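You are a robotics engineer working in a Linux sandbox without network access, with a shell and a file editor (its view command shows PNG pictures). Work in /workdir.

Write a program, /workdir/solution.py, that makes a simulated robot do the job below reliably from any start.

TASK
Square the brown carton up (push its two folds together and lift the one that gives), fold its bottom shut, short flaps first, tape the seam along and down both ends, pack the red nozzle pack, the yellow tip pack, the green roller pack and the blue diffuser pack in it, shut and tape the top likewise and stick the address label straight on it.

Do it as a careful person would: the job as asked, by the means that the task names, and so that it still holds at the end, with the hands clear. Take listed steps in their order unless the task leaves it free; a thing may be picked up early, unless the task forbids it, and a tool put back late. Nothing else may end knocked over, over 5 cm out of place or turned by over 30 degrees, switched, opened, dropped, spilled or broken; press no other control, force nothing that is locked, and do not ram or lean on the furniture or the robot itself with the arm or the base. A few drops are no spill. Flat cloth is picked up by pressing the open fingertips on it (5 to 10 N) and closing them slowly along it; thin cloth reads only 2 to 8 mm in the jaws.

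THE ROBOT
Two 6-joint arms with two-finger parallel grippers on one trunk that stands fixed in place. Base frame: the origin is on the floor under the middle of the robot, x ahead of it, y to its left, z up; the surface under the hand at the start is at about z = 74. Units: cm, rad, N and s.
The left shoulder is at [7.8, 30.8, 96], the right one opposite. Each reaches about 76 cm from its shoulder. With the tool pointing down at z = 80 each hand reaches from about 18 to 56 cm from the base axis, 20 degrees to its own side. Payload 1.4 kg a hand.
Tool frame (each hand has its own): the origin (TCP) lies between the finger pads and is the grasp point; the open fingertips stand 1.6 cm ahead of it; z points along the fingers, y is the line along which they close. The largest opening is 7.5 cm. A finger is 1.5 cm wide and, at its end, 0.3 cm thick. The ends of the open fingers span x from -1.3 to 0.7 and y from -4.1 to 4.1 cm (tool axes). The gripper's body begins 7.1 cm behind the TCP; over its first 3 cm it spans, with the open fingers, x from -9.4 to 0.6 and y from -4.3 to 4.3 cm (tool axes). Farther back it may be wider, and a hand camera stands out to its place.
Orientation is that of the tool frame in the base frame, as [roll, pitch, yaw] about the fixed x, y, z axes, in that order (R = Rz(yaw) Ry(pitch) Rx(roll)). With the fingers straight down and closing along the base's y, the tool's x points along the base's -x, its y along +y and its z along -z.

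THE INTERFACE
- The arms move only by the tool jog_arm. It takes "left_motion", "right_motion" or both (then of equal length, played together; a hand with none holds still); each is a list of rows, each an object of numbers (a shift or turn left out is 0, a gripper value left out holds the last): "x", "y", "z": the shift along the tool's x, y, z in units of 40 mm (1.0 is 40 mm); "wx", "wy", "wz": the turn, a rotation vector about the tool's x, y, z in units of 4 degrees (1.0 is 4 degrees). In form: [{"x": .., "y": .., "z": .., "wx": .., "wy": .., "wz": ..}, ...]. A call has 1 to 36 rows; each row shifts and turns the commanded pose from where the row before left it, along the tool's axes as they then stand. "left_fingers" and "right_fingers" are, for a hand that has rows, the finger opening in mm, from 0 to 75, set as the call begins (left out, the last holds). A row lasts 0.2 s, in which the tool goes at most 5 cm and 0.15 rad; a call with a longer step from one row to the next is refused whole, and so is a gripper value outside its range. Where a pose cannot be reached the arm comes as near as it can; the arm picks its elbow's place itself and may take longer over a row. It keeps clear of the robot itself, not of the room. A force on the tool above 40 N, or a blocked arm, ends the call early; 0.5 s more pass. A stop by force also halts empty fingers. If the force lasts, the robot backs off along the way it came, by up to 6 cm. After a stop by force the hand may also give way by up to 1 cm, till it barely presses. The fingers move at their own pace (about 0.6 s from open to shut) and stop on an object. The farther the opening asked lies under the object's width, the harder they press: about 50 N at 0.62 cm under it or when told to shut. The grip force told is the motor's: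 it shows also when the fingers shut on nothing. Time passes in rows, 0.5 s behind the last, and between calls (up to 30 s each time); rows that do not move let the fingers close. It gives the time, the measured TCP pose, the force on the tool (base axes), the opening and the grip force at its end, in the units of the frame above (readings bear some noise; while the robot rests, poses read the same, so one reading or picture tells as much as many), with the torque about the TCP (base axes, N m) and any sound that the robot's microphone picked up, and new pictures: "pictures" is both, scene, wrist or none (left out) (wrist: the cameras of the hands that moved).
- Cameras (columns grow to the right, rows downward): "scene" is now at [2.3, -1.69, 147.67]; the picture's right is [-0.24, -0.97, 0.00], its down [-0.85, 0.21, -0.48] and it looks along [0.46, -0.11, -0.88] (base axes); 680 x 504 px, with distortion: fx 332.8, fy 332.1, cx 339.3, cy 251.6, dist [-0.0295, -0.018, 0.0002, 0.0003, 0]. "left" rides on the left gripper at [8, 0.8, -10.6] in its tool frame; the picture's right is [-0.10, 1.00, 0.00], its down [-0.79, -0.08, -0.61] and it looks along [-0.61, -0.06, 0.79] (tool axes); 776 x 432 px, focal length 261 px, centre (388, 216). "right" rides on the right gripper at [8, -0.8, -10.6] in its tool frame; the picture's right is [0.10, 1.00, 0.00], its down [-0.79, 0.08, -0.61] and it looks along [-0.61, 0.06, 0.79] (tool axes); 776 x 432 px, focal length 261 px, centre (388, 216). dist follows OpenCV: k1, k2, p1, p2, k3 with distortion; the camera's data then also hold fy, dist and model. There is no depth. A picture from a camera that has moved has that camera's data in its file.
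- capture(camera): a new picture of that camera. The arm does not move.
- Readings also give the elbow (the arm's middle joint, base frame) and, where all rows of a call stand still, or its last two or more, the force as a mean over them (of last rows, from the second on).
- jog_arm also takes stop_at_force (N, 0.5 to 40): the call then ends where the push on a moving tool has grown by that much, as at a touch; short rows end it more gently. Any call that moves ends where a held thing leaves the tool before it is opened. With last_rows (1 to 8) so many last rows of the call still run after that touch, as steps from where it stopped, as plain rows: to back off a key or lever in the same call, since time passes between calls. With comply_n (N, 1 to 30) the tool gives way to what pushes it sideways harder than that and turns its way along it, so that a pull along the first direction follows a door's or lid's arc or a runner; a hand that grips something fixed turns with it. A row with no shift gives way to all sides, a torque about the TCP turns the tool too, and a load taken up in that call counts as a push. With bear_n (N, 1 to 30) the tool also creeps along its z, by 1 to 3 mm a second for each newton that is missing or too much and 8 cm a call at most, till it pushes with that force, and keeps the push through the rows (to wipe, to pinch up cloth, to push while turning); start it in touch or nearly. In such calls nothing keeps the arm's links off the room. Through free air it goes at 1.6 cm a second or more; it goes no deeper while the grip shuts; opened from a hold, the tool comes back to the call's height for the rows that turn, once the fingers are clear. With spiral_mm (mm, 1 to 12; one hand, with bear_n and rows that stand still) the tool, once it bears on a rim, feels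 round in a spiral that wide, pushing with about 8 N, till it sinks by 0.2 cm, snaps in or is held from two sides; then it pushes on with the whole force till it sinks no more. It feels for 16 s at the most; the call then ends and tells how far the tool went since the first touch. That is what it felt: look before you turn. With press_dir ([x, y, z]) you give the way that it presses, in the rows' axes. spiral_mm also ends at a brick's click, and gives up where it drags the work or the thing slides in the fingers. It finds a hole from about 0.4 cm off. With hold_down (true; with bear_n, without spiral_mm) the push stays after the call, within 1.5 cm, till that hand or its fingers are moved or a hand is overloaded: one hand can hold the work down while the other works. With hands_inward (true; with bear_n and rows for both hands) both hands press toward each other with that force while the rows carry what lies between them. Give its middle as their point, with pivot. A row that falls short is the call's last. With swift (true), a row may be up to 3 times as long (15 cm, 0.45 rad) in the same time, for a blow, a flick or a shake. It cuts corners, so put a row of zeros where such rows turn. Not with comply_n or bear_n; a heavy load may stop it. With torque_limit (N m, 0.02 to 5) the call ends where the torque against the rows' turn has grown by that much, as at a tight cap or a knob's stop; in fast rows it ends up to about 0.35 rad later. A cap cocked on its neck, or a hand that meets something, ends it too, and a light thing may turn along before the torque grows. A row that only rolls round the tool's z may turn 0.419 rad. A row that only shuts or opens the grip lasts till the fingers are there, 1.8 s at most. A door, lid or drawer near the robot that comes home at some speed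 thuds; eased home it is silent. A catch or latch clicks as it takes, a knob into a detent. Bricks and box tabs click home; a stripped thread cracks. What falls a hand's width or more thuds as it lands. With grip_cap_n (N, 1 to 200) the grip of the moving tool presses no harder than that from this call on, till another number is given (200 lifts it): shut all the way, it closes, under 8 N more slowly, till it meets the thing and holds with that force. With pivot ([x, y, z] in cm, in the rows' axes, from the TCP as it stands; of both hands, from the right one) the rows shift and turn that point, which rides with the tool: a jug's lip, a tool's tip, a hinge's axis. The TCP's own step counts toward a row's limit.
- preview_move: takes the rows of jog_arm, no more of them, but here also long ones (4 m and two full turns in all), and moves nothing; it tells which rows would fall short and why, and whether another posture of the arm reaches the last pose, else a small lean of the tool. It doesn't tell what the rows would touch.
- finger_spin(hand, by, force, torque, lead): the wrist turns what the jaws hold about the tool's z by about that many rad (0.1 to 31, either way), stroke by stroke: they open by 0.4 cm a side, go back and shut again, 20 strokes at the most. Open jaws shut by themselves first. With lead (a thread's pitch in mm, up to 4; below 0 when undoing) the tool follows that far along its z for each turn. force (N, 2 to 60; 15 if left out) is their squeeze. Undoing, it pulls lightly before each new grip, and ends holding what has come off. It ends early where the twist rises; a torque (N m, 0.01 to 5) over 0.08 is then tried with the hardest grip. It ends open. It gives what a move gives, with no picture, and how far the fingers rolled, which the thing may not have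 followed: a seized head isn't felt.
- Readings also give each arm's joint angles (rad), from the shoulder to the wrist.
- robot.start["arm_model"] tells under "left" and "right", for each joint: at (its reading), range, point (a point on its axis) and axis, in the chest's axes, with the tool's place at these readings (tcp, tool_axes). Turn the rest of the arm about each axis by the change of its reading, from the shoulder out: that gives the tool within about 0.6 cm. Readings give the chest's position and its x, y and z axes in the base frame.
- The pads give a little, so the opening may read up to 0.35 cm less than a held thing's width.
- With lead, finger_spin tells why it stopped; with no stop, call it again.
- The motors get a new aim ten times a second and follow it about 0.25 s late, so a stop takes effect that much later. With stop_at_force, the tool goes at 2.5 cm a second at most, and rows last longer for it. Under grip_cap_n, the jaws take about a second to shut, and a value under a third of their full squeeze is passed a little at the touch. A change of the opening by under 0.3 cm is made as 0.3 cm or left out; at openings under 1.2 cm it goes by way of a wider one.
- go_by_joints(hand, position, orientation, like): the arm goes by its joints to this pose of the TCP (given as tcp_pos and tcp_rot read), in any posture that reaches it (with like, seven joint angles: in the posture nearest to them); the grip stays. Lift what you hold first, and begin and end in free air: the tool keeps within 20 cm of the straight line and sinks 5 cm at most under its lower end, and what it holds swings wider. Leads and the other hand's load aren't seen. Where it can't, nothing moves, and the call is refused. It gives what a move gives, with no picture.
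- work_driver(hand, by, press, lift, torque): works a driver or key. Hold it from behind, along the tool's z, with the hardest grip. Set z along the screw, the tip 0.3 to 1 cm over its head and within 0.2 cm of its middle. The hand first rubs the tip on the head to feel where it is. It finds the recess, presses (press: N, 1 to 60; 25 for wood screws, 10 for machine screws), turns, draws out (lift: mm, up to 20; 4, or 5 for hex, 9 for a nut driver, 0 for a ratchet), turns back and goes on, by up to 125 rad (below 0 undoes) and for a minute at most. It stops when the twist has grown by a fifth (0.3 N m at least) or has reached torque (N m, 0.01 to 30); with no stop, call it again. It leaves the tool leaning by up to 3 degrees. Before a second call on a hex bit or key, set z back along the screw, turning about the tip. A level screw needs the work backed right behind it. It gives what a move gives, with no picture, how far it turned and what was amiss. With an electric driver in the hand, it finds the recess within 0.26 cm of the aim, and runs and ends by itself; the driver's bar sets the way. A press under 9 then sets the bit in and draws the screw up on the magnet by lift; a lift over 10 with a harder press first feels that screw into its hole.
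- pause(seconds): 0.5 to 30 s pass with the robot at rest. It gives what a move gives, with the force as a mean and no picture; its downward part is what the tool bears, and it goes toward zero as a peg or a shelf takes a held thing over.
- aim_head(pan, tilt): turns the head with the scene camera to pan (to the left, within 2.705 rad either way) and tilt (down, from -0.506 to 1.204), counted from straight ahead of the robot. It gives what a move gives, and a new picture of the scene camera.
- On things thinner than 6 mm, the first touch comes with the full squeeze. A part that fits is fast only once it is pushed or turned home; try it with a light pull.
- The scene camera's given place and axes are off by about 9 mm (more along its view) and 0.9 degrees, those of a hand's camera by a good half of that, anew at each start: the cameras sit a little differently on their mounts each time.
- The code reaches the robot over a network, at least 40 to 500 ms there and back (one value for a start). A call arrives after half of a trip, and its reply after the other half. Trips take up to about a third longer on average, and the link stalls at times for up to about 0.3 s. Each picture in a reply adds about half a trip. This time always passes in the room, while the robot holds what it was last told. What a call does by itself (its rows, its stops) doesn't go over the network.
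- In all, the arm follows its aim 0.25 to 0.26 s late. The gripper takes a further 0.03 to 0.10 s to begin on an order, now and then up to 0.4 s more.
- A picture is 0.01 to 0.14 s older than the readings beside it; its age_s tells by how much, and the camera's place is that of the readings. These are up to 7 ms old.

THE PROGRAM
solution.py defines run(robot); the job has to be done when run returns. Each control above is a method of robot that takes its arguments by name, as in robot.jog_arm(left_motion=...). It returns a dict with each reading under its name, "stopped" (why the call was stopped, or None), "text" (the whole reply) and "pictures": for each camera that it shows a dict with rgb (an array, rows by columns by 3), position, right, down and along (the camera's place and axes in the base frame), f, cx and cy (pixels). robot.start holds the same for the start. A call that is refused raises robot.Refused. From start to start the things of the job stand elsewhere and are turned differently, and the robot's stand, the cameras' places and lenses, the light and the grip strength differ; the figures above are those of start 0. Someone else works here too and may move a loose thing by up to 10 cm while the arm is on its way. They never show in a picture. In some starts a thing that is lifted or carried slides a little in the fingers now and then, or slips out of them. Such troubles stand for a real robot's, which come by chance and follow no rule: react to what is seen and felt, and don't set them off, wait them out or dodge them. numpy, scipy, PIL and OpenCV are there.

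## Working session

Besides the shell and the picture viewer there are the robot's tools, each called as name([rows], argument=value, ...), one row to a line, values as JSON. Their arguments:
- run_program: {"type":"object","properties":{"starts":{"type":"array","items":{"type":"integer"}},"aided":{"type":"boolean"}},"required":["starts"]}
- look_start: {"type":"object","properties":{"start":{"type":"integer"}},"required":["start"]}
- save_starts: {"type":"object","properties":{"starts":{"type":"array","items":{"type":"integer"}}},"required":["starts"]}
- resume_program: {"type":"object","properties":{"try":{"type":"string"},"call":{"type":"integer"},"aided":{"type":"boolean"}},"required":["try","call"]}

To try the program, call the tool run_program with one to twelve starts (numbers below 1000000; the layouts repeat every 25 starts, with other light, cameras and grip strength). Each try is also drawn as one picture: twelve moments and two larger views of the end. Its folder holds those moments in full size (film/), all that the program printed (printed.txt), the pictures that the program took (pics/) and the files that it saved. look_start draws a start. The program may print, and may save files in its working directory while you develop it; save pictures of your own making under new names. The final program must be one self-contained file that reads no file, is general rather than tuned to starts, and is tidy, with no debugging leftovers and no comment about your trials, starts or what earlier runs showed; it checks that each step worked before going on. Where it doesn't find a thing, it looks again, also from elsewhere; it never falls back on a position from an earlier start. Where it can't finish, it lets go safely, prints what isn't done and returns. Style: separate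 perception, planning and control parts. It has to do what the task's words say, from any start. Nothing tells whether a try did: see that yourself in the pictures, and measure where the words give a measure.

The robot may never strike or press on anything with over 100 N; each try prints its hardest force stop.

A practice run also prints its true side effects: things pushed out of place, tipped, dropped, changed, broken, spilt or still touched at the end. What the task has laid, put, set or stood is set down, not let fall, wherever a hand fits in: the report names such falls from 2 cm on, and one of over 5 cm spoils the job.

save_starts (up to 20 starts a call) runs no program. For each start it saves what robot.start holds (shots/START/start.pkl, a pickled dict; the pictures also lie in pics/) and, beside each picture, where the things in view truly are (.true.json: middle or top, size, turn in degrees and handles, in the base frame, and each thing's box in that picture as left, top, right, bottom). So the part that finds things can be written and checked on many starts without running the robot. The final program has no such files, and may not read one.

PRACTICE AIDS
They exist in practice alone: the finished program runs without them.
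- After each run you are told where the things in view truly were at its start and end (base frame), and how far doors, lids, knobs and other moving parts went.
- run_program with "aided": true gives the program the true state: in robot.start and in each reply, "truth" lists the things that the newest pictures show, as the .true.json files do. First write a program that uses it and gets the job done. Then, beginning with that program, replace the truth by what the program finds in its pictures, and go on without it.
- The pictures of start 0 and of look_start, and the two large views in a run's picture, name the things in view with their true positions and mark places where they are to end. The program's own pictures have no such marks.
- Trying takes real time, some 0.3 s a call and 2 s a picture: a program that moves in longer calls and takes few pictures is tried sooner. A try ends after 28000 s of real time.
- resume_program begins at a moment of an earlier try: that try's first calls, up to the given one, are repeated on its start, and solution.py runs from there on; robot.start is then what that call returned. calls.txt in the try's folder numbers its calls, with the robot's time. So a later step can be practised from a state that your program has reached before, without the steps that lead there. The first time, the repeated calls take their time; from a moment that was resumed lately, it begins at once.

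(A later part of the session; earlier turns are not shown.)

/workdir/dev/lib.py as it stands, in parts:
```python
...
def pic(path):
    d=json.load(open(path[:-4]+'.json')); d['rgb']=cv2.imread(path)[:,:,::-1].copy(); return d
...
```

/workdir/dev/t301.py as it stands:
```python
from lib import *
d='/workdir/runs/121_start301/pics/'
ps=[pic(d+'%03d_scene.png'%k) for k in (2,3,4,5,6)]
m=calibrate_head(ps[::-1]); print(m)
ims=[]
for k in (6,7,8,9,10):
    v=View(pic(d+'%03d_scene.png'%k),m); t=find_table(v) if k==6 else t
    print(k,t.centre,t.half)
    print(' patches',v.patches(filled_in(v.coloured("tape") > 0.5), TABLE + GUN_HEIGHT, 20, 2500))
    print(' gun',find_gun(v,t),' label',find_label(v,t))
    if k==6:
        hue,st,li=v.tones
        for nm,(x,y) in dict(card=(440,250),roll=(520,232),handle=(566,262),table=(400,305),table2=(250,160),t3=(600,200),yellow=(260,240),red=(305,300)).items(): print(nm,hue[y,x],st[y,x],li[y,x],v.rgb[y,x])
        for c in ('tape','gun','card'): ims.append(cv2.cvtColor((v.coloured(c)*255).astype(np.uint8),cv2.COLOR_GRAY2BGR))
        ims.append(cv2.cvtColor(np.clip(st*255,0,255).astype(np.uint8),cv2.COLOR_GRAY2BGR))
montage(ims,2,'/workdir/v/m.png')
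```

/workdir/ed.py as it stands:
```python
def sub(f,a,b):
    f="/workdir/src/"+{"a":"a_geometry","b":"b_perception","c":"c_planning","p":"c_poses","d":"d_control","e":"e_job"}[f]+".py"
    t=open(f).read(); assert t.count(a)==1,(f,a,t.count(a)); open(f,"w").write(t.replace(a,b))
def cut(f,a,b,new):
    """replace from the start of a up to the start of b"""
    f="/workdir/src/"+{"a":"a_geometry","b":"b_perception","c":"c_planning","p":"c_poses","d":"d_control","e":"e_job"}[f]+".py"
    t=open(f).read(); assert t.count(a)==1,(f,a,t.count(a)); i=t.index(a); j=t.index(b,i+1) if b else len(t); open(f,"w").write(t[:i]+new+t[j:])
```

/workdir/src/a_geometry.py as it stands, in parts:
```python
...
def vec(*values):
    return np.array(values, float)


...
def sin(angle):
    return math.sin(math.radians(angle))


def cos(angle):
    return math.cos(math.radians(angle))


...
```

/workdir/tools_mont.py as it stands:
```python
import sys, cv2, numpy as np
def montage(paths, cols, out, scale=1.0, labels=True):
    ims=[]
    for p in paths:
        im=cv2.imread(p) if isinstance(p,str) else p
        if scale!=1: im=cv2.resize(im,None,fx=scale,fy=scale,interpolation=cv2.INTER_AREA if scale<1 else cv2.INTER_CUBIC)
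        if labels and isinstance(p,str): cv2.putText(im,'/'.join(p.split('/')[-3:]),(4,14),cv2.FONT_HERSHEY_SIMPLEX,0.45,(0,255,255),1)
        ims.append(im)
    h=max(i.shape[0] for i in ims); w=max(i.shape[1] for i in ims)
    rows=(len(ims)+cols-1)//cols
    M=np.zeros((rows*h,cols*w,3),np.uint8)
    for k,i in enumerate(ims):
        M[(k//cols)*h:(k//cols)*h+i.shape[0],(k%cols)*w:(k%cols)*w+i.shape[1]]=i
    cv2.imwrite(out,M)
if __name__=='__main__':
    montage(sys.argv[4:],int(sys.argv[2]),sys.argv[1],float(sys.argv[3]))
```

View /workdir/v/m.png

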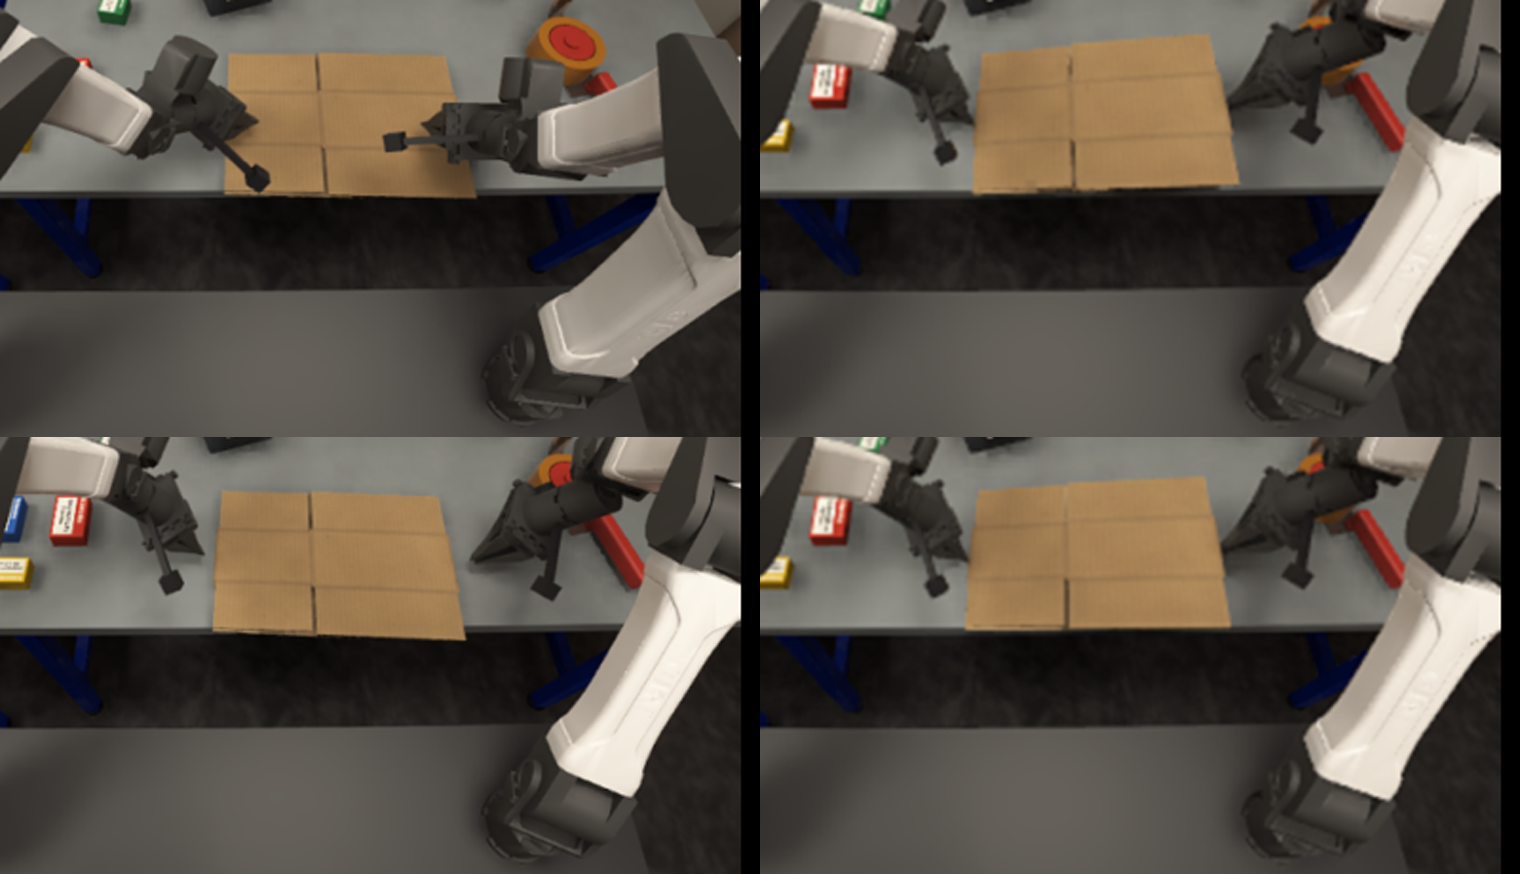

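View /workdir/runs/121_start307/film.png

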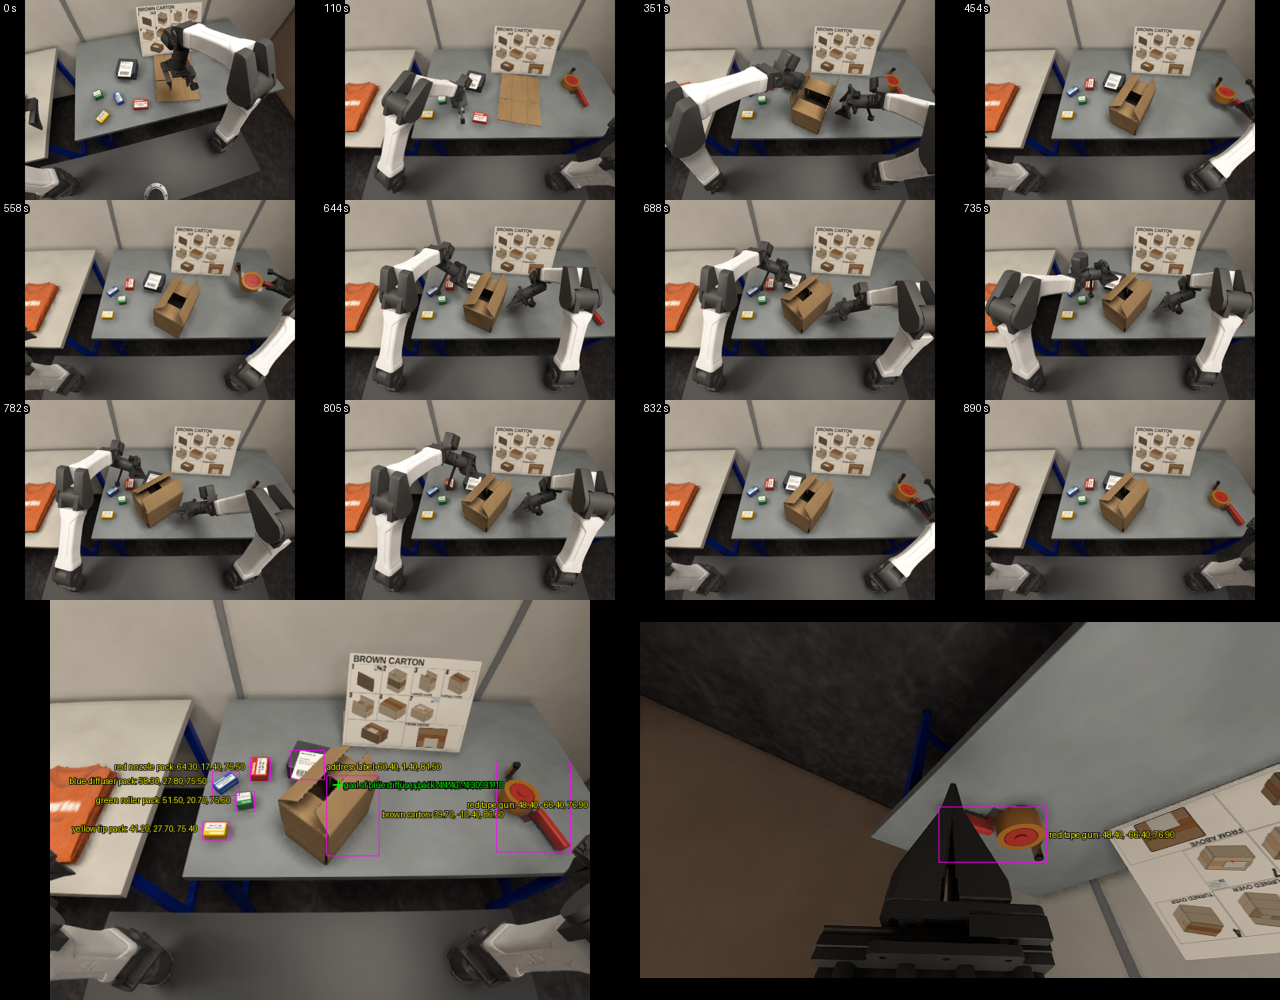

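View /workdir/runs/121_start304/film.png

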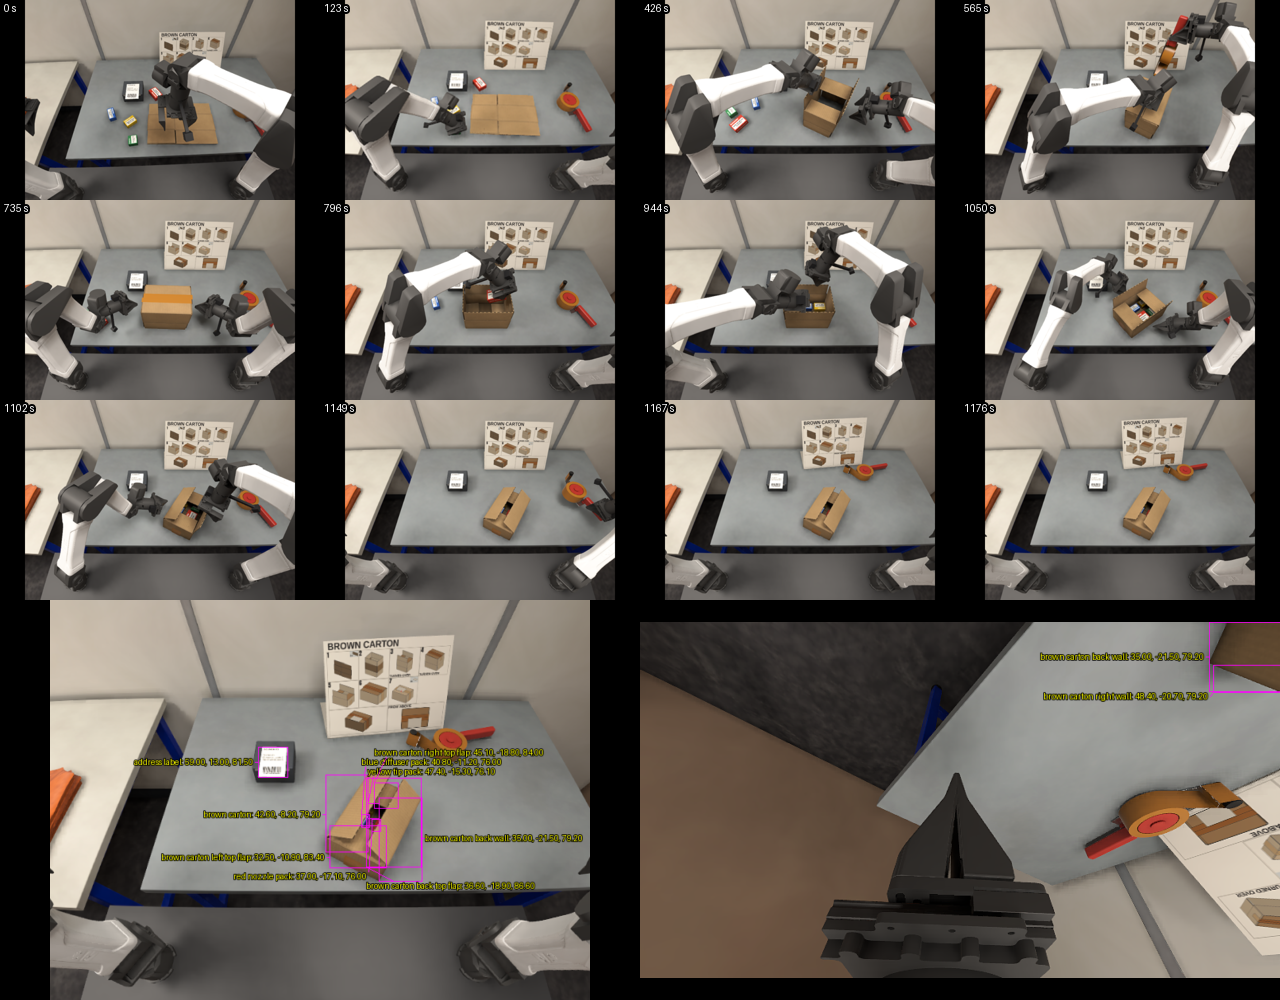

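```bash
cd /workdir && PYTHONPATH=/workdir python3 - <<'EOF'
from ed import sub,cut
sub("b",'''        grey = np.ptp(near, axis=2) < 0.3
''','''        grey = np.ptp(near - colour_cast(near), axis=2) < 0.3
''')
sub("b",'''class View:
''','''def colour_cast(logs):
    """What a camera adds to the logarithms of the colours beyond the usual; it is judged by the cooler of the pale pixels."""
    pale = logs[(np.ptp(logs, axis=2) < 0.75) & (logs[..., 1] > np.median(logs[..., 1]))]
    warmth = np.percentile(pale[:, 0] - pale[:, 2], 20) if len(pale) > 100 else 0.0
    return vec(0.55, 0.0, -0.45) * np.clip(warmth - np.clip(warmth, -0.1, 0.1), -0.4, 0.12)


class View:
''')
EOF
cd dev && python3 t301.py | head -14; cat > tcast2.py <<'EOF'
from lib import *
import random
fs=[f for f in glob.glob('/workdir/runs/1[12]*/pics/*.png')]; random.seed(0); random.shuffle(fs)
fs=[f for f in fs if 'scene' in f][:150]+[f for f in fs if 'scene' not in f][:450]
new=colour_cast; out=[]
for f in fs:
    p=pic(f); r=[]
    for cc in (lambda l:0,new):
        colour_cast=cc; v=View(p); h,s,l=v.tones; y,x=200,300; r.append(vec(s[y,x]*np.cos(np.radians(h[y,x])),s[y,x]*np.sin(np.radians(h[y,x])),l[y,x]))
    out.append((np.abs(r[0]-r[1]).max(),f[14:],r[1]-r[0]))
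out.sort(key=lambda o:-o[0])
for o in out[:12]: print('%.2f'%o[0],o[1],o[2])
print(np.mean([o[0]>0.02 for o in out]))
EOF
timeout 200 python3 tcast2.py; cd ..; ./mkdev.py 3 -
```

```text
[ 0.91 -0.04 -0.88 -0.01  0.   -0.  ]
6 [ 62.4 -19.9  74. ] [29.6 64.5  0. ]
 patches [array([ 57.36, -52.34,  76.9 ]), array([47.18, 75.56, 76.9 ]), array([ 89.26, -35.81,  76.9 ])]
 gun Fit(values=array([ 53.84, -53.67,   9.56]), misfit=np.float64(0.02165743670886076), seen=np.float64(0.9552017405063291))  label Fit(values=array([68.88, 12.85,  0.06]), misfit=np.float64(0.012122920778122357), seen=np.float64(0.9941358894840711))
card -53.766445 0.43842405 -0.1039834 [121 119  94]
roll -57.52415 0.8660213 -0.66143656 [84 67 34]
handle -5.7727485 0.960301 -0.7351332 [134  66  68]
table 20.604776 0.013385651 0.039608955 [109 138 159]
table2 37.424896 0.006468504 -0.09356308 [ 95 122 139]
t3 -81.640335 0.0116137415 -0.28647137 [ 76  99 111]
yellow -78.70306 1.3878495 -0.37506962 [94 91 26]
red -9.4233675 1.2364299 -1.3288333 [87 28 25]
7 [ 62.4 -19.9  74. ] [29.6 64.5  0. ]
 patches [array([ 57.37, -52.34,  76.9 ]), array([46.87, 75.78, 76.9 ]), array([ 89.26, -35.78,  76.9 ])]
0.00 112_start20/pics/211_scene.png [0. 0. 0.]
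0.00 121_start310/pics/302_scene.png [0. 0. 0.]
0.00 116_start107/pics/495_scene.png [0. 0. 0.]
0.00 112_start15/pics/527_scene.png [0. 0. 0.]
0.00 121_start308/pics/008_scene.png [0. 0. 0.]
0.00 119_start220/pics/217_scene.png [0. 0. 0.]
0.00 121_start300/pics/435_scene.png [0. 0. 0.]
0.00 113_start20/pics/104_scene.png [0. 0. 0.]
0.00 119_start221/pics/542_scene.png [0. 0. 0.]
0.00 121_start300/pics/475_scene.png [0. 0. 0.]
0.00 121_start310/pics/347_scene.png [0. 0. 0.]
0.00 121_start304/pics/005_scene.png [0. 0. 0.]
0.0
```

```bash
cd /workdir/dev && sed -i 's/^import random/import random,lib/; s/colour_cast=cc;/lib.colour_cast=cc;/' tcast2.py && timeout 100 python3 tcast2.py
```

```text
0.04 121_start303/pics/223_left.png [-0.    0.    0.04]
0.03 121_start303/pics/018_left.png [-0.    0.    0.03]
0.03 121_start303/pics/079_left.png [-0.    0.    0.03]
0.01 121_start303/pics/314_left.png [-0.    0.    0.01]
0.01 121_start305/pics/024_left.png [ 0.01 -0.01  0.01]
0.01 121_start303/pics/091_left.png [0.   0.   0.01]
0.01 116_start110/pics/015_left.png [ 0.    0.01 -0.01]
0.01 121_start305/pics/027_left.png [ 0.   -0.01  0.  ]
0.01 121_start303/pics/066_left.png [-0.    0.    0.01]
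0.01 121_start303/pics/330_left.png [-0.    0.    0.01]
0.01 114_start20/pics/031_left.png [ 0.    0.01 -0.  ]
0.00 119_start224/pics/037_right.png [-0.  0.  0.]
0.005
```

run_program(starts=[307,308,301,333,332], aided=true)

```text
start 307: the program ran to its end; ended at 402 s after 166 calls; force stops 0; side effects: pk carton front bottom is still touched; picture: runs/122_start307/film.png
truly, at the start (base frame, cm): brown carton middle [47.1, -26.2, 74.2], turned -11.0 degrees; red nozzle pack middle [39.2, -2.4, 75.5], turned -101.0 degrees; brown carton inside top [46.3, -30.6, 81.8], turned -11.0 degrees; yellow tip pack middle [36.7, 19.0, 75.4], turned 133.0 degrees; green roller pack middle [51.5, 20.7, 75.6], turned 102.0 degrees; blue diffuser pack middle [46.3, 9.3, 75.5], turned 16.0 degrees; address label middle [61.9, 1.8, 81.5], turned -108.0 degrees; brown carton left wall middle [43.6, -25.6, 74.8], turned to 2.0 degrees (shut 90.0, open 0.0); brown carton left top flap middle [45.2, -17.2, 74.8], turned to 0.0 degrees (shut 90.0, open 0.0); brown carton left bottom flap middle [42.1, -33.9, 74.8], turned to 0.0 degrees (shut 90.0, open 0.0); brown carton front top flap middle [48.7, -17.5, 74.2], turned to 0.0 degrees (shut 90.0, open 0.0); brown carton front bottom flap middle [45.5, -35.0, 74.2], turned to 0.0 degrees (shut 90.0, open 0.0); brown carton back wall middle [61.8, -29.0, 75.1], turned to 178.0 degrees (shut 90.0, open 0.0); brown carton back top flap middle [63.5, -20.2, 75.1], turned to 0.0 degrees (shut 90.0, open 0.0); brown carton back bottom flap middle [60.2, -37.7, 75.1], turned to 0.0 degrees (shut 90.0, open 0.0); brown carton right top flap middle [66.8, -21.3, 74.4], turned to -0.0 degrees (shut 90.0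, open 0.0)
truly, at the end (base frame, cm): brown carton middle [36.2, -26.7, 86.6], turned -20.0 degrees; red nozzle pack middle [63.5, 17.4, 75.5], turned 0.0 degrees; brown carton inside top [38.8, -19.5, 91.1], turned -20.0 degrees; yellow tip pack middle [41.3, 27.8, 75.4], turned 91.0 degrees; blue diffuser pack middle [58.4, 27.8, 75.5], turned -45.0 degrees; address label middle [61.9, 1.8, 81.5], turned -108.0 degrees; brown carton front bottom flap middle [36.8, -25.2, 95.1], turned to 26.2 degrees (shut 90.0, open 0.0); brown carton back bottom flap middle [40.6, -15.1, 94.2], turned to 50.1 degrees (shut 90.0, open 0.0); brown carton left bottom flap middle [31.9, -17.1, 90.8], turned to 97.6 degrees (shut 90.0, open 0.0); brown carton right bottom flap middle [45.9, -22.0, 90.8], turned to 97.5 degrees (shut 90.0, open 0.0); brown carton back wall middle [41.6, -12.4, 86.6], turned to 91.1 degrees (shut 90.0, open 0.0); brown carton left wall middle [28.4, -15.8, 86.6], turned to 88.9 degrees (shut 90.0, open 0.0); brown carton right wall middle [49.4, -23.3, 86.6], turned to 88.9 degrees (shut 90.0, open 0.0); brown carton back top flap middle [41.6, -12.4, 77.8], turned to 0.5 degrees (shut 90.0, open 0.0); label feeder middle [64.4, 1.1, 77.7], turned -108.0 degrees; brown carton front top flap middle [36.2, -26.7, 77.8], turned to 1.4 degrees (shut 90.0, open 0.0)
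truly, parts that move: brown carton left wall turns from 90 (shut) to 0 (open) degrees: 2 at the start, 2 to 135 on the way, 88.9 at the end; brown carton left top flap turns from 90 (shut) to 0 (open) degrees: 0 at the start, 0 to 8.4 on the way, 1.1 at the end; brown carton left bottom flap turns from 90 (shut) to 0 (open) degrees: 0 at the start, 0 to 161.3 on the way, 97.6 at the end; brown carton front top flap turns from 90 (shut) to 0 (open) degrees: 0 at the start, 0 to 12.3 on the way, 1.4 at the end; brown carton front bottom flap turns from 90 (shut) to 0 (open) degrees: 0 at the start, 0 to 63.5 on the way, 26.2 at the end; brown carton back wall turns from 90 (shut) to 0 (open) degrees: 178 at the start, 45 to 178 on the way, 91.1 at the end; brown carton back top flap turns from 90 (shut) to 0 (open) degrees: 0 at the start, -4.5 to 4.8 on the way, 0.5 at the end; brown carton back bottom flap turns from 90 (shut) to 0 (open) degrees: 0 at the start, -10 to 90.8 on the way, 50.1 at the end
HALTED before taping its bottom | 402 s, 166 calls, 47 pics | []

start 308: the program ran to its end; ended at 403 s after 167 calls; force stops 0; side effects: none; picture: runs/122_start308/film.png
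truly, at the start (base frame, cm): brown carton middle [54.3, -21.0, 74.2], turned -104.0 degrees; red nozzle pack middle [50.5, 2.1, 75.5], turned 72.0 degrees; brown carton inside top [50.0, -19.9, 81.8], turned -104.0 degrees; yellow tip pack middle [41.5, 15.3, 75.4], turned 116.0 degrees; green roller pack middle [66.7, 19.4, 75.6], turned 170.0 degrees; blue diffuser pack middle [40.7, 4.6, 75.5], turned -149.0 degrees; address label middle [70.0, -2.4, 81.5], turned -72.0 degrees; brown carton front bottom flap middle [45.7, -18.8, 74.2], turned to 0.0 degrees (shut 90.0, open 0.0); brown carton back bottom flap middle [42.0, -33.3, 75.1], turned to 0.0 degrees (shut 90.0, open 0.0); brown carton left bottom flap middle [47.0, -15.5, 74.8], turned to 0.0 degrees (shut 90.0, open 0.0); brown carton back wall middle [50.6, -35.5, 75.1], turned to 178.0 degrees (shut 90.0, open 0.0); brown carton left wall middle [55.2, -17.6, 74.8], turned to 2.0 degrees (shut 90.0, open 0.0); brown carton front top flap middle [62.9, -23.2, 74.2], turned to 0.0 degrees (shut 90.0, open 0.0); brown carton left top flap middle [63.4, -19.7, 74.8], turned to 0.0 degrees (shut 90.0, open 0.0); brown carton back top flap middle [59.2, -37.7, 75.1], turned to 0.0 degrees (shut 90.0, open 0.0)
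truly, at the end (base frame, cm): brown carton middle [44.0, -7.0, 74.2], turned -100.0 degrees; red nozzle pack middle [50.8, 24.7, 75.5], turned -180.0 degrees; brown carton inside top [39.6, -6.2, 81.9], turned -100.0 degrees; yellow tip pack middle [41.4, 32.8, 75.4], turned 90.0 degrees; green roller pack middle [66.7, 19.4, 75.6], turned 170.0 degrees; blue diffuser pack middle [51.3, 34.9, 75.5], turned -179.0 degrees; address label middle [70.0, -2.4, 81.5], turned -72.0 degrees; brown carton back bottom flap middle [32.6, -20.2, 75.1], turned to 0.7 degrees (shut 90.0, open 0.0); brown carton right wall middle [40.7, -25.2, 74.4], turned to 2.0 degrees (shut 90.0, open 0.0); red tape gun middle [52.8, -58.6, 76.9], turned 11.0 degrees; brown carton back wall middle [41.3, -21.8, 75.1], turned to 178.0 degrees (shut 90.0, open 0.0); brown carton right top flap middle [49.0, -26.7, 74.4], turned to -0.1 degrees (shut 90.0, open 0.0)
truly, parts that move: brown carton front bottom flap turns from 90 (shut) to 0 (open) degrees: 0 at the start, 0 to 0.2 on the way, 0.1 at the end; brown carton back bottom flap turns from 90 (shut) to 0 (open) degrees: 0 at the start, 0 to 0.7 on the way, 0.7 at the end; brown carton left bottom flap turns from 90 (shut) to 0 (open) degrees: 0 at the start, 0 to 0.2 on the way, 0.2 at the end; brown carton back wall turns from 90 (shut) to 0 (open) degrees: 178 at the start, 177.9 to 178 on the way, 178 at the end; brown carton left wall turns from 90 (shut) to 0 (open) degrees: 2 at the start, 2 to 2.1 on the way, 2 at the end; brown carton front top flap turns from 90 (shut) to 0 (open) degrees: 0 at the start, 0 to 0 on the way, 0 at the end; brown carton left top flap turns from 90 (shut) to 0 (open) degrees: 0 at the start, 0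 to 0.2 on the way, 0.2 at the end; brown carton back top flap turns from 90 (shut) to 0 (open) degrees: 0 at the start, 0 to 0.5 on the way, 0.4 at the end
FAILED squaring the carton up: the fold does not give | 402 s, 167 calls, 59 pics | ['the fold does not give @ open_out < square_up', 'the fold does not give @ open_out < square_up', 'the fold does not give @ open_out < square_up', 'the fold does not give @ open_out < square_up', 'the fold does not give @ open_out < square_up', 'the fold does not give @ open_out < square_up']

start 301: the program ran to its end; ended at 403 s after 150 calls; force stops 0; side effects: none; picture: runs/122_start301/film.png
truly, at the start (base frame, cm): brown carton middle [51.5, -12.5, 74.2], turned -90.0 degrees; red nozzle pack middle [38.6, 6.5, 75.5], turned 79.0 degrees; brown carton inside top [47.0, -12.5, 81.8], turned -90.0 degrees; yellow tip pack middle [55.0, 19.5, 75.4], turned 113.0 degrees; green roller pack middle [53.9, 2.6, 75.6], turned 44.0 degrees; blue diffuser pack middle [39.2, 27.7, 75.5], turned 110.0 degrees; address label middle [69.0, 13.0, 81.5], turned -90.0 degrees; brown carton left bottom flap middle [43.0, -9.0, 74.8], turned to 0.0 degrees (shut 90.0, open 0.0); brown carton front bottom flap middle [42.6, -12.5, 74.2], turned to 0.0 degrees (shut 90.0, open 0.0); brown carton back bottom flap middle [42.6, -27.5, 75.1], turned to 0.0 degrees (shut 90.0, open 0.0); brown carton left wall middle [51.5, -9.0, 74.8], turned to 2.0 degrees (shut 90.0, open 0.0); brown carton back wall middle [51.5, -27.5, 75.1], turned to 178.0 degrees (shut 90.0, open 0.0)
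truly, at the end (base frame, cm): brown carton middle [38.6, -17.0, 86.6], turned -27.0 degrees; red nozzle pack middle [46.1, 37.5, 75.5], turned -180.0 degrees; brown carton inside top [42.1, -10.2, 91.1], turned -27.0 degrees; green roller pack middle [48.4, 27.6, 75.6], turned 45.0 degrees; blue diffuser pack middle [39.2, 27.7, 75.5], turned 110.0 degrees; address label middle [69.0, 13.0, 81.5], turned -90.0 degrees; brown carton back wall middle [45.9, -3.5, 86.6], turned to 91.2 degrees (shut 90.0, open 0.0); brown carton back bottom flap middle [44.5, -6.2, 94.0], turned to 52.6 degrees (shut 90.0, open 0.0); brown carton front bottom flap middle [40.0, -14.3, 94.0], turned to 53.1 degrees (shut 90.0, open 0.0); brown carton back top flap middle [45.9, -3.6, 77.8], turned to 1.0 degrees (shut 90.0, open 0.0); brown carton left bottom flap middle [35.6, -6.9, 90.7], turned to 98.8 degrees (shut 90.0, open 0.0); brown carton right bottom flap middle [48.8, -13.6, 90.8], turned to 97.6 degrees (shut 90.0, open 0.0); brown carton left wall middle [32.3, -5.1, 86.6], turned to 88.8 degrees (shut 90.0, open 0.0); brown carton right wall middle [52.2, -15.4, 86.6], turned to 88.8 degrees (shut 90.0, open 0.0); brown carton left top flap middle [32.3, -5.1, 78.2], turned to 0.0 degrees (shut 90.0, open 0.0); brown carton right top flap middle [52.2, -15.4, 78.2], turned to -0.0 degrees (shut 90.0, open 0.0)
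truly, parts that move: brown carton left bottom flap turns from 90 (shut) to 0 (open) degrees: 0 at the start, 0 to 162.2 on the way, 98.8 at the end; brown carton front bottom flap turns from 90 (shut) to 0 (open) degrees: 0 at the start, 0 to 90.5 on the way, 53.1 at the end; brown carton back bottom flap turns from 90 (shut) to 0 (open) degrees: 0 at the start, -15.3 to 90.6 on the way, 52.6 at the end; brown carton left wall turns from 90 (shut) to 0 (open) degrees: 2 at the start, 2 to 135 on the way, 88.8 at the end; brown carton back wall turns from 90 (shut) to 0 (open) degrees: 178 at the start, 45 to 178 on the way, 91.2 at the end; brown carton left top flap turns from 90 (shut) to 0 (open) degrees: 0 at the start, 0 to 0 on the way, 0 at the end; brown carton front top flap turns from 90 (shut) to 0 (open) degrees: 0 at the start, -2.5 to 1.3 on the way, -2.5 at the end; brown carton back top flap turns from 90 (shut) to 0 (open) degrees: 0 at the start, 0 to 6.9 on the way, 1 at the end
HALTED before taping its bottom | 402 s, 150 calls, 44 pics | []

start 333: the program ran to its end; ended at 424 s after 164 calls; force stops 0; side effects: none; picture: runs/122_start333/film.png
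truly, at the start (base frame, cm): brown carton middle [54.3, -21.0, 74.2], turned -104.0 degrees; red nozzle pack middle [50.5, 2.1, 75.5], turned 72.0 degrees; brown carton inside top [50.0, -19.9, 81.8], turned -104.0 degrees; yellow tip pack middle [41.5, 15.3, 75.4], turned 116.0 degrees; green roller pack middle [66.7, 19.4, 75.6], turned 170.0 degrees; blue diffuser pack middle [40.7, 4.6, 75.5], turned -149.0 degrees; address label middle [70.0, -2.4, 81.5], turned -72.0 degrees; brown carton left bottom flap middle [47.0, -15.5, 74.8], turned to 0.0 degrees (shut 90.0, open 0.0); brown carton front bottom flap middle [45.7, -18.8, 74.2], turned to 0.0 degrees (shut 90.0, open 0.0); brown carton back bottom flap middle [42.0, -33.3, 75.1], turned to 0.0 degrees (shut 90.0, open 0.0); brown carton left wall middle [55.2, -17.6, 74.8], turned to 2.0 degrees (shut 90.0, open 0.0); brown carton back wall middle [50.6, -35.5, 75.1], turned to 178.0 degrees (shut 90.0, open 0.0); brown carton left top flap middle [63.4, -19.7, 74.8], turned to 0.0 degrees (shut 90.0, open 0.0); brown carton front top flap middle [62.9, -23.2, 74.2], turned to 0.0 degrees (shut 90.0, open 0.0); brown carton back top flap middle [59.2, -37.7, 75.1], turned to 0.0 degrees (shut 90.0, open 0.0)
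truly, at the end (base frame, cm): brown carton middle [39.7, -16.3, 86.6], turned -25.0 degrees; red nozzle pack middle [61.1, 32.6, 75.5], turned -179.0 degrees; brown carton inside top [43.0, -9.4, 91.1], turned -25.0 degrees; yellow tip pack middle [41.3, 32.7, 75.4], turned 90.0 degrees; address label middle [70.0, -2.4, 81.5], turned -72.0 degrees; brown carton back wall middle [46.5, -2.5, 86.6], turned to 91.0 degrees (shut 90.0, open 0.0); brown carton back bottom flap middle [45.2, -5.3, 94.0], turned to 52.7 degrees (shut 90.0, open 0.0); brown carton front bottom flap middle [41.0, -13.6, 94.0], turned to 52.7 degrees (shut 90.0, open 0.0); brown carton back top flap middle [46.4, -2.7, 77.8], turned to 1.9 degrees (shut 90.0, open 0.0); brown carton left bottom flap middle [36.4, -6.3, 90.8], turned to 98.0 degrees (shut 90.0, open 0.0); brown carton right bottom flap middle [49.8, -12.5, 90.8], turned to 97.7 degrees (shut 90.0, open 0.0); brown carton left wall middle [33.0, -4.7, 86.6], turned to 89.0 degrees (shut 90.0, open 0.0); brown carton right wall middle [53.2, -14.2, 86.6], turned to 89.0 degrees (shut 90.0, open 0.0); brown carton left top flap middle [33.0, -4.7, 78.2], turned to 0.0 degrees (shut 90.0, open 0.0); brown carton right top flap middle [53.2, -14.2, 78.2], turned to -0.0 degrees (shut 90.0, open 0.0); brown carton front top flap middle [39.7, -16.4, 77.8], turned to -0.4 degrees (shut 90.0, open 0.0)
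truly, parts that move: brown carton left bottom flap turns from 90 (shut) to 0 (open) degrees: 0 at the start, 0 to 160.9 on the way, 98 at the end; brown carton front bottom flap turns from 90 (shut) to 0 (open) degrees: 0 at the start, -1.5 to 90.5 on the way, 52.7 at the end; brown carton back bottom flap turns from 90 (shut) to 0 (open) degrees: 0 at the start, -15.9 to 90.8 on the way, 52.7 at the end; brown carton left wall turns from 90 (shut) to 0 (open) degrees: 2 at the start, 2 to 135 on the way, 89 at the end; brown carton back wall turns from 90 (shut) to 0 (open) degrees: 178 at the start, 45 to 178 on the way, 91 at the end; brown carton left top flap turns from 90 (shut) to 0 (open) degrees: 0 at the start, 0 to 0 on the way, 0 at the end; brown carton front top flap turns from 90 (shut) to 0 (open) degrees: 0 at the start, -0.4 to 1.6 on the way, -0.4 at the end; brown carton back top flap turns from 90 (shut) to 0 (open) degrees: 0 at the start, -0.7 to 5.1 on the way, 1.9 at the end
HALTED before taping its bottom | 423 s, 164 calls, 49 pics | ['the blue pack has moved @ see_pack_below < take_pack']

start 332: the program ran to its end; ended at 426 s after 180 calls; force stops 0; side effects: none; picture: runs/122_start332/film.png
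truly, at the start (base frame, cm): brown carton middle [47.1, -26.2, 74.2], turned -11.0 degrees; red nozzle pack middle [39.2, -2.4, 75.5], turned -101.0 degrees; brown carton inside top [46.3, -30.6, 81.8], turned -11.0 degrees; yellow tip pack middle [36.7, 19.0, 75.4], turned 133.0 degrees; green roller pack middle [51.5, 20.7, 75.6], turned 102.0 degrees; blue diffuser pack middle [46.3, 9.3, 75.5], turned 16.0 degrees; address label middle [61.9, 1.8, 81.5], turned -108.0 degrees; brown carton left wall middle [43.6, -25.6, 74.8], turned to 2.0 degrees (shut 90.0, open 0.0); brown carton left top flap middle [45.2, -17.2, 74.8], turned to 0.0 degrees (shut 90.0, open 0.0); brown carton left bottom flap middle [42.1, -33.9, 74.8], turned to 0.0 degrees (shut 90.0, open 0.0); brown carton front top flap middle [48.7, -17.5, 74.2], turned to 0.0 degrees (shut 90.0, open 0.0); brown carton front bottom flap middle [45.5, -35.0, 74.2], turned to 0.0 degrees (shut 90.0, open 0.0); brown carton back wall middle [61.8, -29.0, 75.1], turned to 178.0 degrees (shut 90.0, open 0.0); brown carton back top flap middle [63.5, -20.2, 75.1], turned to 0.0 degrees (shut 90.0, open 0.0); brown carton back bottom flap middle [60.2, -37.7, 75.1], turned to 0.0 degrees (shut 90.0, open 0.0); brown carton right top flap middle [66.8, -21.3, 74.4], turned to -0.0 degrees (shut 90.0, open 0.0)
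truly, at the end (base frame, cm): brown carton middle [39.7, -16.2, 86.6], turned -24.0 degrees; red nozzle pack middle [63.3, 17.3, 75.5], turned 0.0 degrees; brown carton inside top [42.9, -9.2, 91.1], turned -24.0 degrees; yellow tip pack middle [37.9, 27.1, 75.4], turned 133.0 degrees; blue diffuser pack middle [58.6, 27.6, 75.5], turned -45.0 degrees; address label middle [61.9, 1.8, 81.5], turned -108.0 degrees; brown carton back wall middle [46.3, -2.3, 86.6], turned to 91.1 degrees (shut 90.0, open 0.0); brown carton back bottom flap middle [45.1, -5.1, 94.0], turned to 52.7 degrees (shut 90.0, open 0.0); brown carton front bottom flap middle [41.0, -13.4, 94.0], turned to 52.6 degrees (shut 90.0, open 0.0); brown carton back top flap middle [46.3, -2.4, 77.8], turned to 1.9 degrees (shut 90.0, open 0.0); brown carton left bottom flap middle [36.3, -6.2, 90.8], turned to 97.4 degrees (shut 90.0, open 0.0); brown carton right bottom flap middle [49.8, -12.2, 90.8], turned to 97.8 degrees (shut 90.0, open 0.0); brown carton left wall middle [32.8, -4.6, 86.6], turned to 88.9 degrees (shut 90.0, open 0.0); brown carton right wall middle [53.2, -13.9, 86.6], turned to 88.9 degrees (shut 90.0, open 0.0); brown carton left top flap middle [32.9, -4.6, 78.2], turned to 1.2 degrees (shut 90.0, open 0.0); brown carton right top flap middle [53.2, -13.9, 78.2], turned to 0.0 degrees (shut 90.0, open 0.0)
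truly, parts that move: brown carton left wall turns from 90 (shut) to 0 (open) degrees: 2 at the start, 2 to 135 on the way, 88.9 at the end; brown carton left top flap turns from 90 (shut) to 0 (open) degrees: 0 at the start, 0 to 4.4 on the way, 1.2 at the end; brown carton left bottom flap turns from 90 (shut) to 0 (open) degrees: 0 at the start, 0 to 160.1 on the way, 97.4 at the end; brown carton front top flap turns from 90 (shut) to 0 (open) degrees: 0 at the start, -0.5 to 2.8 on the way, -0.5 at the end; brown carton front bottom flap turns from 90 (shut) to 0 (open) degrees: 0 at the start, 0 to 90.5 on the way, 52.6 at the end; brown carton back wall turns from 90 (shut) to 0 (open) degrees: 178 at the start, 45 to 178 on the way, 91.1 at the end; brown carton back top flap turns from 90 (shut) to 0 (open) degrees: 0 at the start, -1.5 to 5 on the way, 1.9 at the end; brown carton back bottom flap turns from 90 (shut) to 0 (open) degrees: 0 at the start, -23.4 to 90.8 on the way, 52.7 at the end
HALTED before taping its bottom | 426 s, 180 calls, 56 pics | ['a move was stopped: stopped in row 4 (left hand): the held thing left the tool; the commanded pose is now the measured one @ send < <genexpr>', 'the yellow pack has moved @ see_pack_below < take_pack']
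```

```bash
cd /workdir; grep "calibrate_arm" runs/122_start308/trace.txt runs/122_start307/trace.txt runs/122_start333/trace.txt| cut -c1-220; grep "open_out\|TROUBLE" runs/122_start308/trace.txt | head -28 | sed 's/<square_up[^ ]*//' | cut -c1-200; echo; grep "open_out\|TROUBLE" runs/122_start333/trace.txt | head -10 | sed 's/<square_up[^ ]*//' | cut -c1-200
```

```text
runs/122_start308/trace.txt:    calibrate_arm  [-0.   0.  -0.   0.  -0.  -0.   0.7  0.2 -0.2  0.2  0.   0.  -0.   0.   0. ] misfit 0.14 seen 0.52
runs/122_start308/trace.txt:    calibrate_arm  [-0.   0.   0.   0.1 -0.   0.   1.4 -0.2 -0.1 -0.1 -0.1 -0.2  0.  -0.  -0. ] misfit 0.16 seen 0.50
runs/122_start307/trace.txt:    calibrate_arm  [-0.   0.  -0.  -0.  -0.   0.  -0.   0.1 -0.1  0.1 -0.   0.4  0.   0.   0. ] misfit 0.18 seen 0.47
runs/122_start307/trace.txt:    calibrate_arm  [ 0.   0.   0.  -0.   0.   0.  -0.2  0.3  0.2  0.2 -0.2  0.1  0.   0.   0. ] misfit 0.13 seen 0.56
runs/122_start333/trace.txt:    calibrate_arm  [-0.   0.  -0.   0.  -0.  -0.   0.7  0.   0.   0.6  0.3  0.7 -0.   0.   0. ] misfit 0.16 seen 0.52
runs/122_start333/trace.txt:    calibrate_arm  [-0.   0.   0.   0.1 -0.   0.   1.7 -0.3 -0.  -0.3  0.1  0.4 -0.  -0.  -0. ] misfit 0.18 seen 0.48
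#77 205 move<travel<approach<open_out L[43.8 2.6 78.4] F[0 0 1] g0.0 R[42.8 -40.6 78.2] F[-4 4 1] g0.0
#78 206 move<settle<approach<open_out L[44. 2.7 78. ] F[-2 0 0] g0.0 R[42.8 -40.6 78.1] F[-1 1 0] g0.6
#80 210 move<open_out L[44. 2.7 75.3] F[-2 2 5] g0.0 R[43. -40.6 75.4] F[-2 0 4] g0.6
#81 213 move<open_out L[44. 1.1 75.9] F[0 4 3] g0.0 R[43.2 -38.2 75.5] F[-1 -6 3] g0.6 | C=[44.7 -10.9 74.2],-93,t0
#82 217 move<open_out L[44. 1.1 75.8] F[1 7 8] g0.0 R[42.9 -37.8 78.2] F[0 -9 -1] g0.5 | C=[44.7 -10.8 74.9],-93,t4
#83 220 move<open_out L[44. 1. 75.8] F[1 12 9] g0.0 R[42.4 -37.2 82.1] F[-1 -12 0] g0.5 | C=[44.6 -10.7 76.1],-94,t10
#84 221 move<open_out L[44. 0.9 75.9] F[0 14 7] g0.0 R[42.5 -36.9 82.4] F[1 -18 2] g0.5
#85 223 move<open_out L[44. 0.9 75.9] F[-1 17 10] g0.0 R[42.6 -36.9 82. ] F[-1 -19 3] g0.5
TROUBLE the fold does not give @ open_out < square_up
#93 239 move<travel<approach<open_out L[44.5 3.5 78. ] F[-1 0 1] g0.0 R[42.4 -39.8 78.1] F[0 0 2] g0.0
#94 241 move<settle<approach<open_out L[44.3 3.2 78. ] F[0 0 0] g0.0 R[42.5 -39.6 78.1] F[1 0 -1] g0.6
#96 244 move<open_out L[44.4 3.2 75.3] F[-3 3 2] g0.0 R[42.6 -39.7 75.5] F[-2 1 5] g0.6
#97 247 move<open_out L[44.4 1.8 75.6] F[-2 4 1] g0.0 R[42.9 -37.4 75.6] F[1 -4 2] g0.6 | C=[44.6 -10.2 74.2],-93,t0
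#98 251 move<open_out L[44.3 1.8 75.5] F[1 7 7] g0.0 R[42.7 -36.9 78.2] F[1 -10 0] g0.5 | C=[44.6 -10.1 74.9],-93,t4
#99 254 move<open_out L[44.3 1.7 75.5] F[0 11 8] g0.0 R[42.3 -36.1 82.2] F[0 -13 1] g0.5 | C=[44.5 -9.9 76.2],-94,t11
#100 256 move<open_out L[44.3 1.7 75.5] F[1 12 6] g0.0 R[42.3 -35.8 82.6] F[-3 -16 3] g0.5
#101 258 move<open_out L[44.3 1.6 75.6] F[1 16 8] g0.0 R[42.4 -35.9 81.8] F[-3 -17 3] g0.5
TROUBLE the fold does not give @ open_out < square_up
#109 274 move<travel<approach<open_out L[44.2 4.1 78.5] F[0 1 1] g0.0 R[41.7 -39. 77.9] F[0 0 0] g0.0
#110 275 move<settle<approach<open_out L[44.4 3.8 78.1] F[0 0 0] g0.0 R[41.7 -38.9 78.1] F[0 -1 -1] g0.6
#112 279 move<open_out L[44.3 3.9 75.3] F[-2 1 3] g0.0 R[41.9 -39.1 75.5] F[0 0 6] g0.6
#113 282 move<open_out L[44.3 2.3 76. ] F[-2 4 2] g0.0 R[42.1 -36.6 75.6] F[2 -6 2] g0.6 | C=[44.5 -9.6 74.2],-94,t0
#114 286 move<open_out L[44.2 2.2 75.9] F[-5 10 11] g0.0 R[41.9 -36.2 78.2] F[1 -9 -1] g0.5 | C=[44.5 -9.5 74.9],-95,t4
#115 289 move<open_out L[44.2 2.2 75.9] F[-1 12 9] g0.0 R[41.4 -35.5 82.1] F[-2 -11 1] g0.5 | C=[44.3 -9.3 76.1],-95,t10
#116 291 move<open_out L[44.2 2.1 76. ] F[2 14 8] g0.0 R[41.5 -35.2 82.4] F[-1 -17 2] g0.5
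#117 292 move<open_out L[44.2 2.1 76. ] F[0 16 8] g0.0 R[41.5 -35.2 81.8] F[-3 -18 4] g0.5
TROUBLE the fold does not give @ open_out < square_up
#125 308 move<travel<approach<open_out L[44.6 4.6 78.2] F[-4 1 3] g0.0 R[41.2 -38.3 78.3] F[0 0 0] g0.0

TROUBLE the blue pack has moved @ see_pack_below < take_pack
#85 191 move<travel<approach<open_out L[44.1 4. 78.1] F[-4 0 1] g0.0 R[42.9 -39.1 78.3] F[-3 3 2] g0.0
#86 192 move<settle<approach<open_out R[42.9 -39.3 78.2] F[-1 1 0] g0.6
#88 194 move<open_out L[44.2 3.9 75.4] F[-2 2 5] g0.0 R[42.9 -39.2 75.4] F[0 -2 4] g0.6
#89 197 move<open_out L[44.2 2.4 75.6] F[-3 4 3] g0.0 R[43.2 -36.8 75.6] F[2 -6 0] g0.6 | C=[44.7 -9.3 74.2],-93,t0
#90 200 move<open_out L[44.1 2.3 75.6] F[0 6 7] g0.0 R[43. -36.4 78.3] F[2 -8 0] g0.6 | C=[44.7 -9.3 74.9],-93,t4
#91 203 move<open_out L[44.1 2.2 75.5] F[1 10 8] g0.0 R[42.2 -34. 83.4] F[1 -10 2] g0.6 | C=[44.4 -9.3 74.2],-94,t0 | th=34
#92 210 move<bend_over<open_out L[44. 7.4 75. ] F[0 -1 -3] g0.0 R[44.1 -11.1 86.2] F[0 -2 7] g0.6 | C=[44.3 -9.1 74.2],-91,t0 | th=135
#93 231 pause<bend_over<open_out
#94 235 move<bend_over<open_out R[43.4 -29.6 91.6] F[0 1 -1] g0.6 | th=92
```

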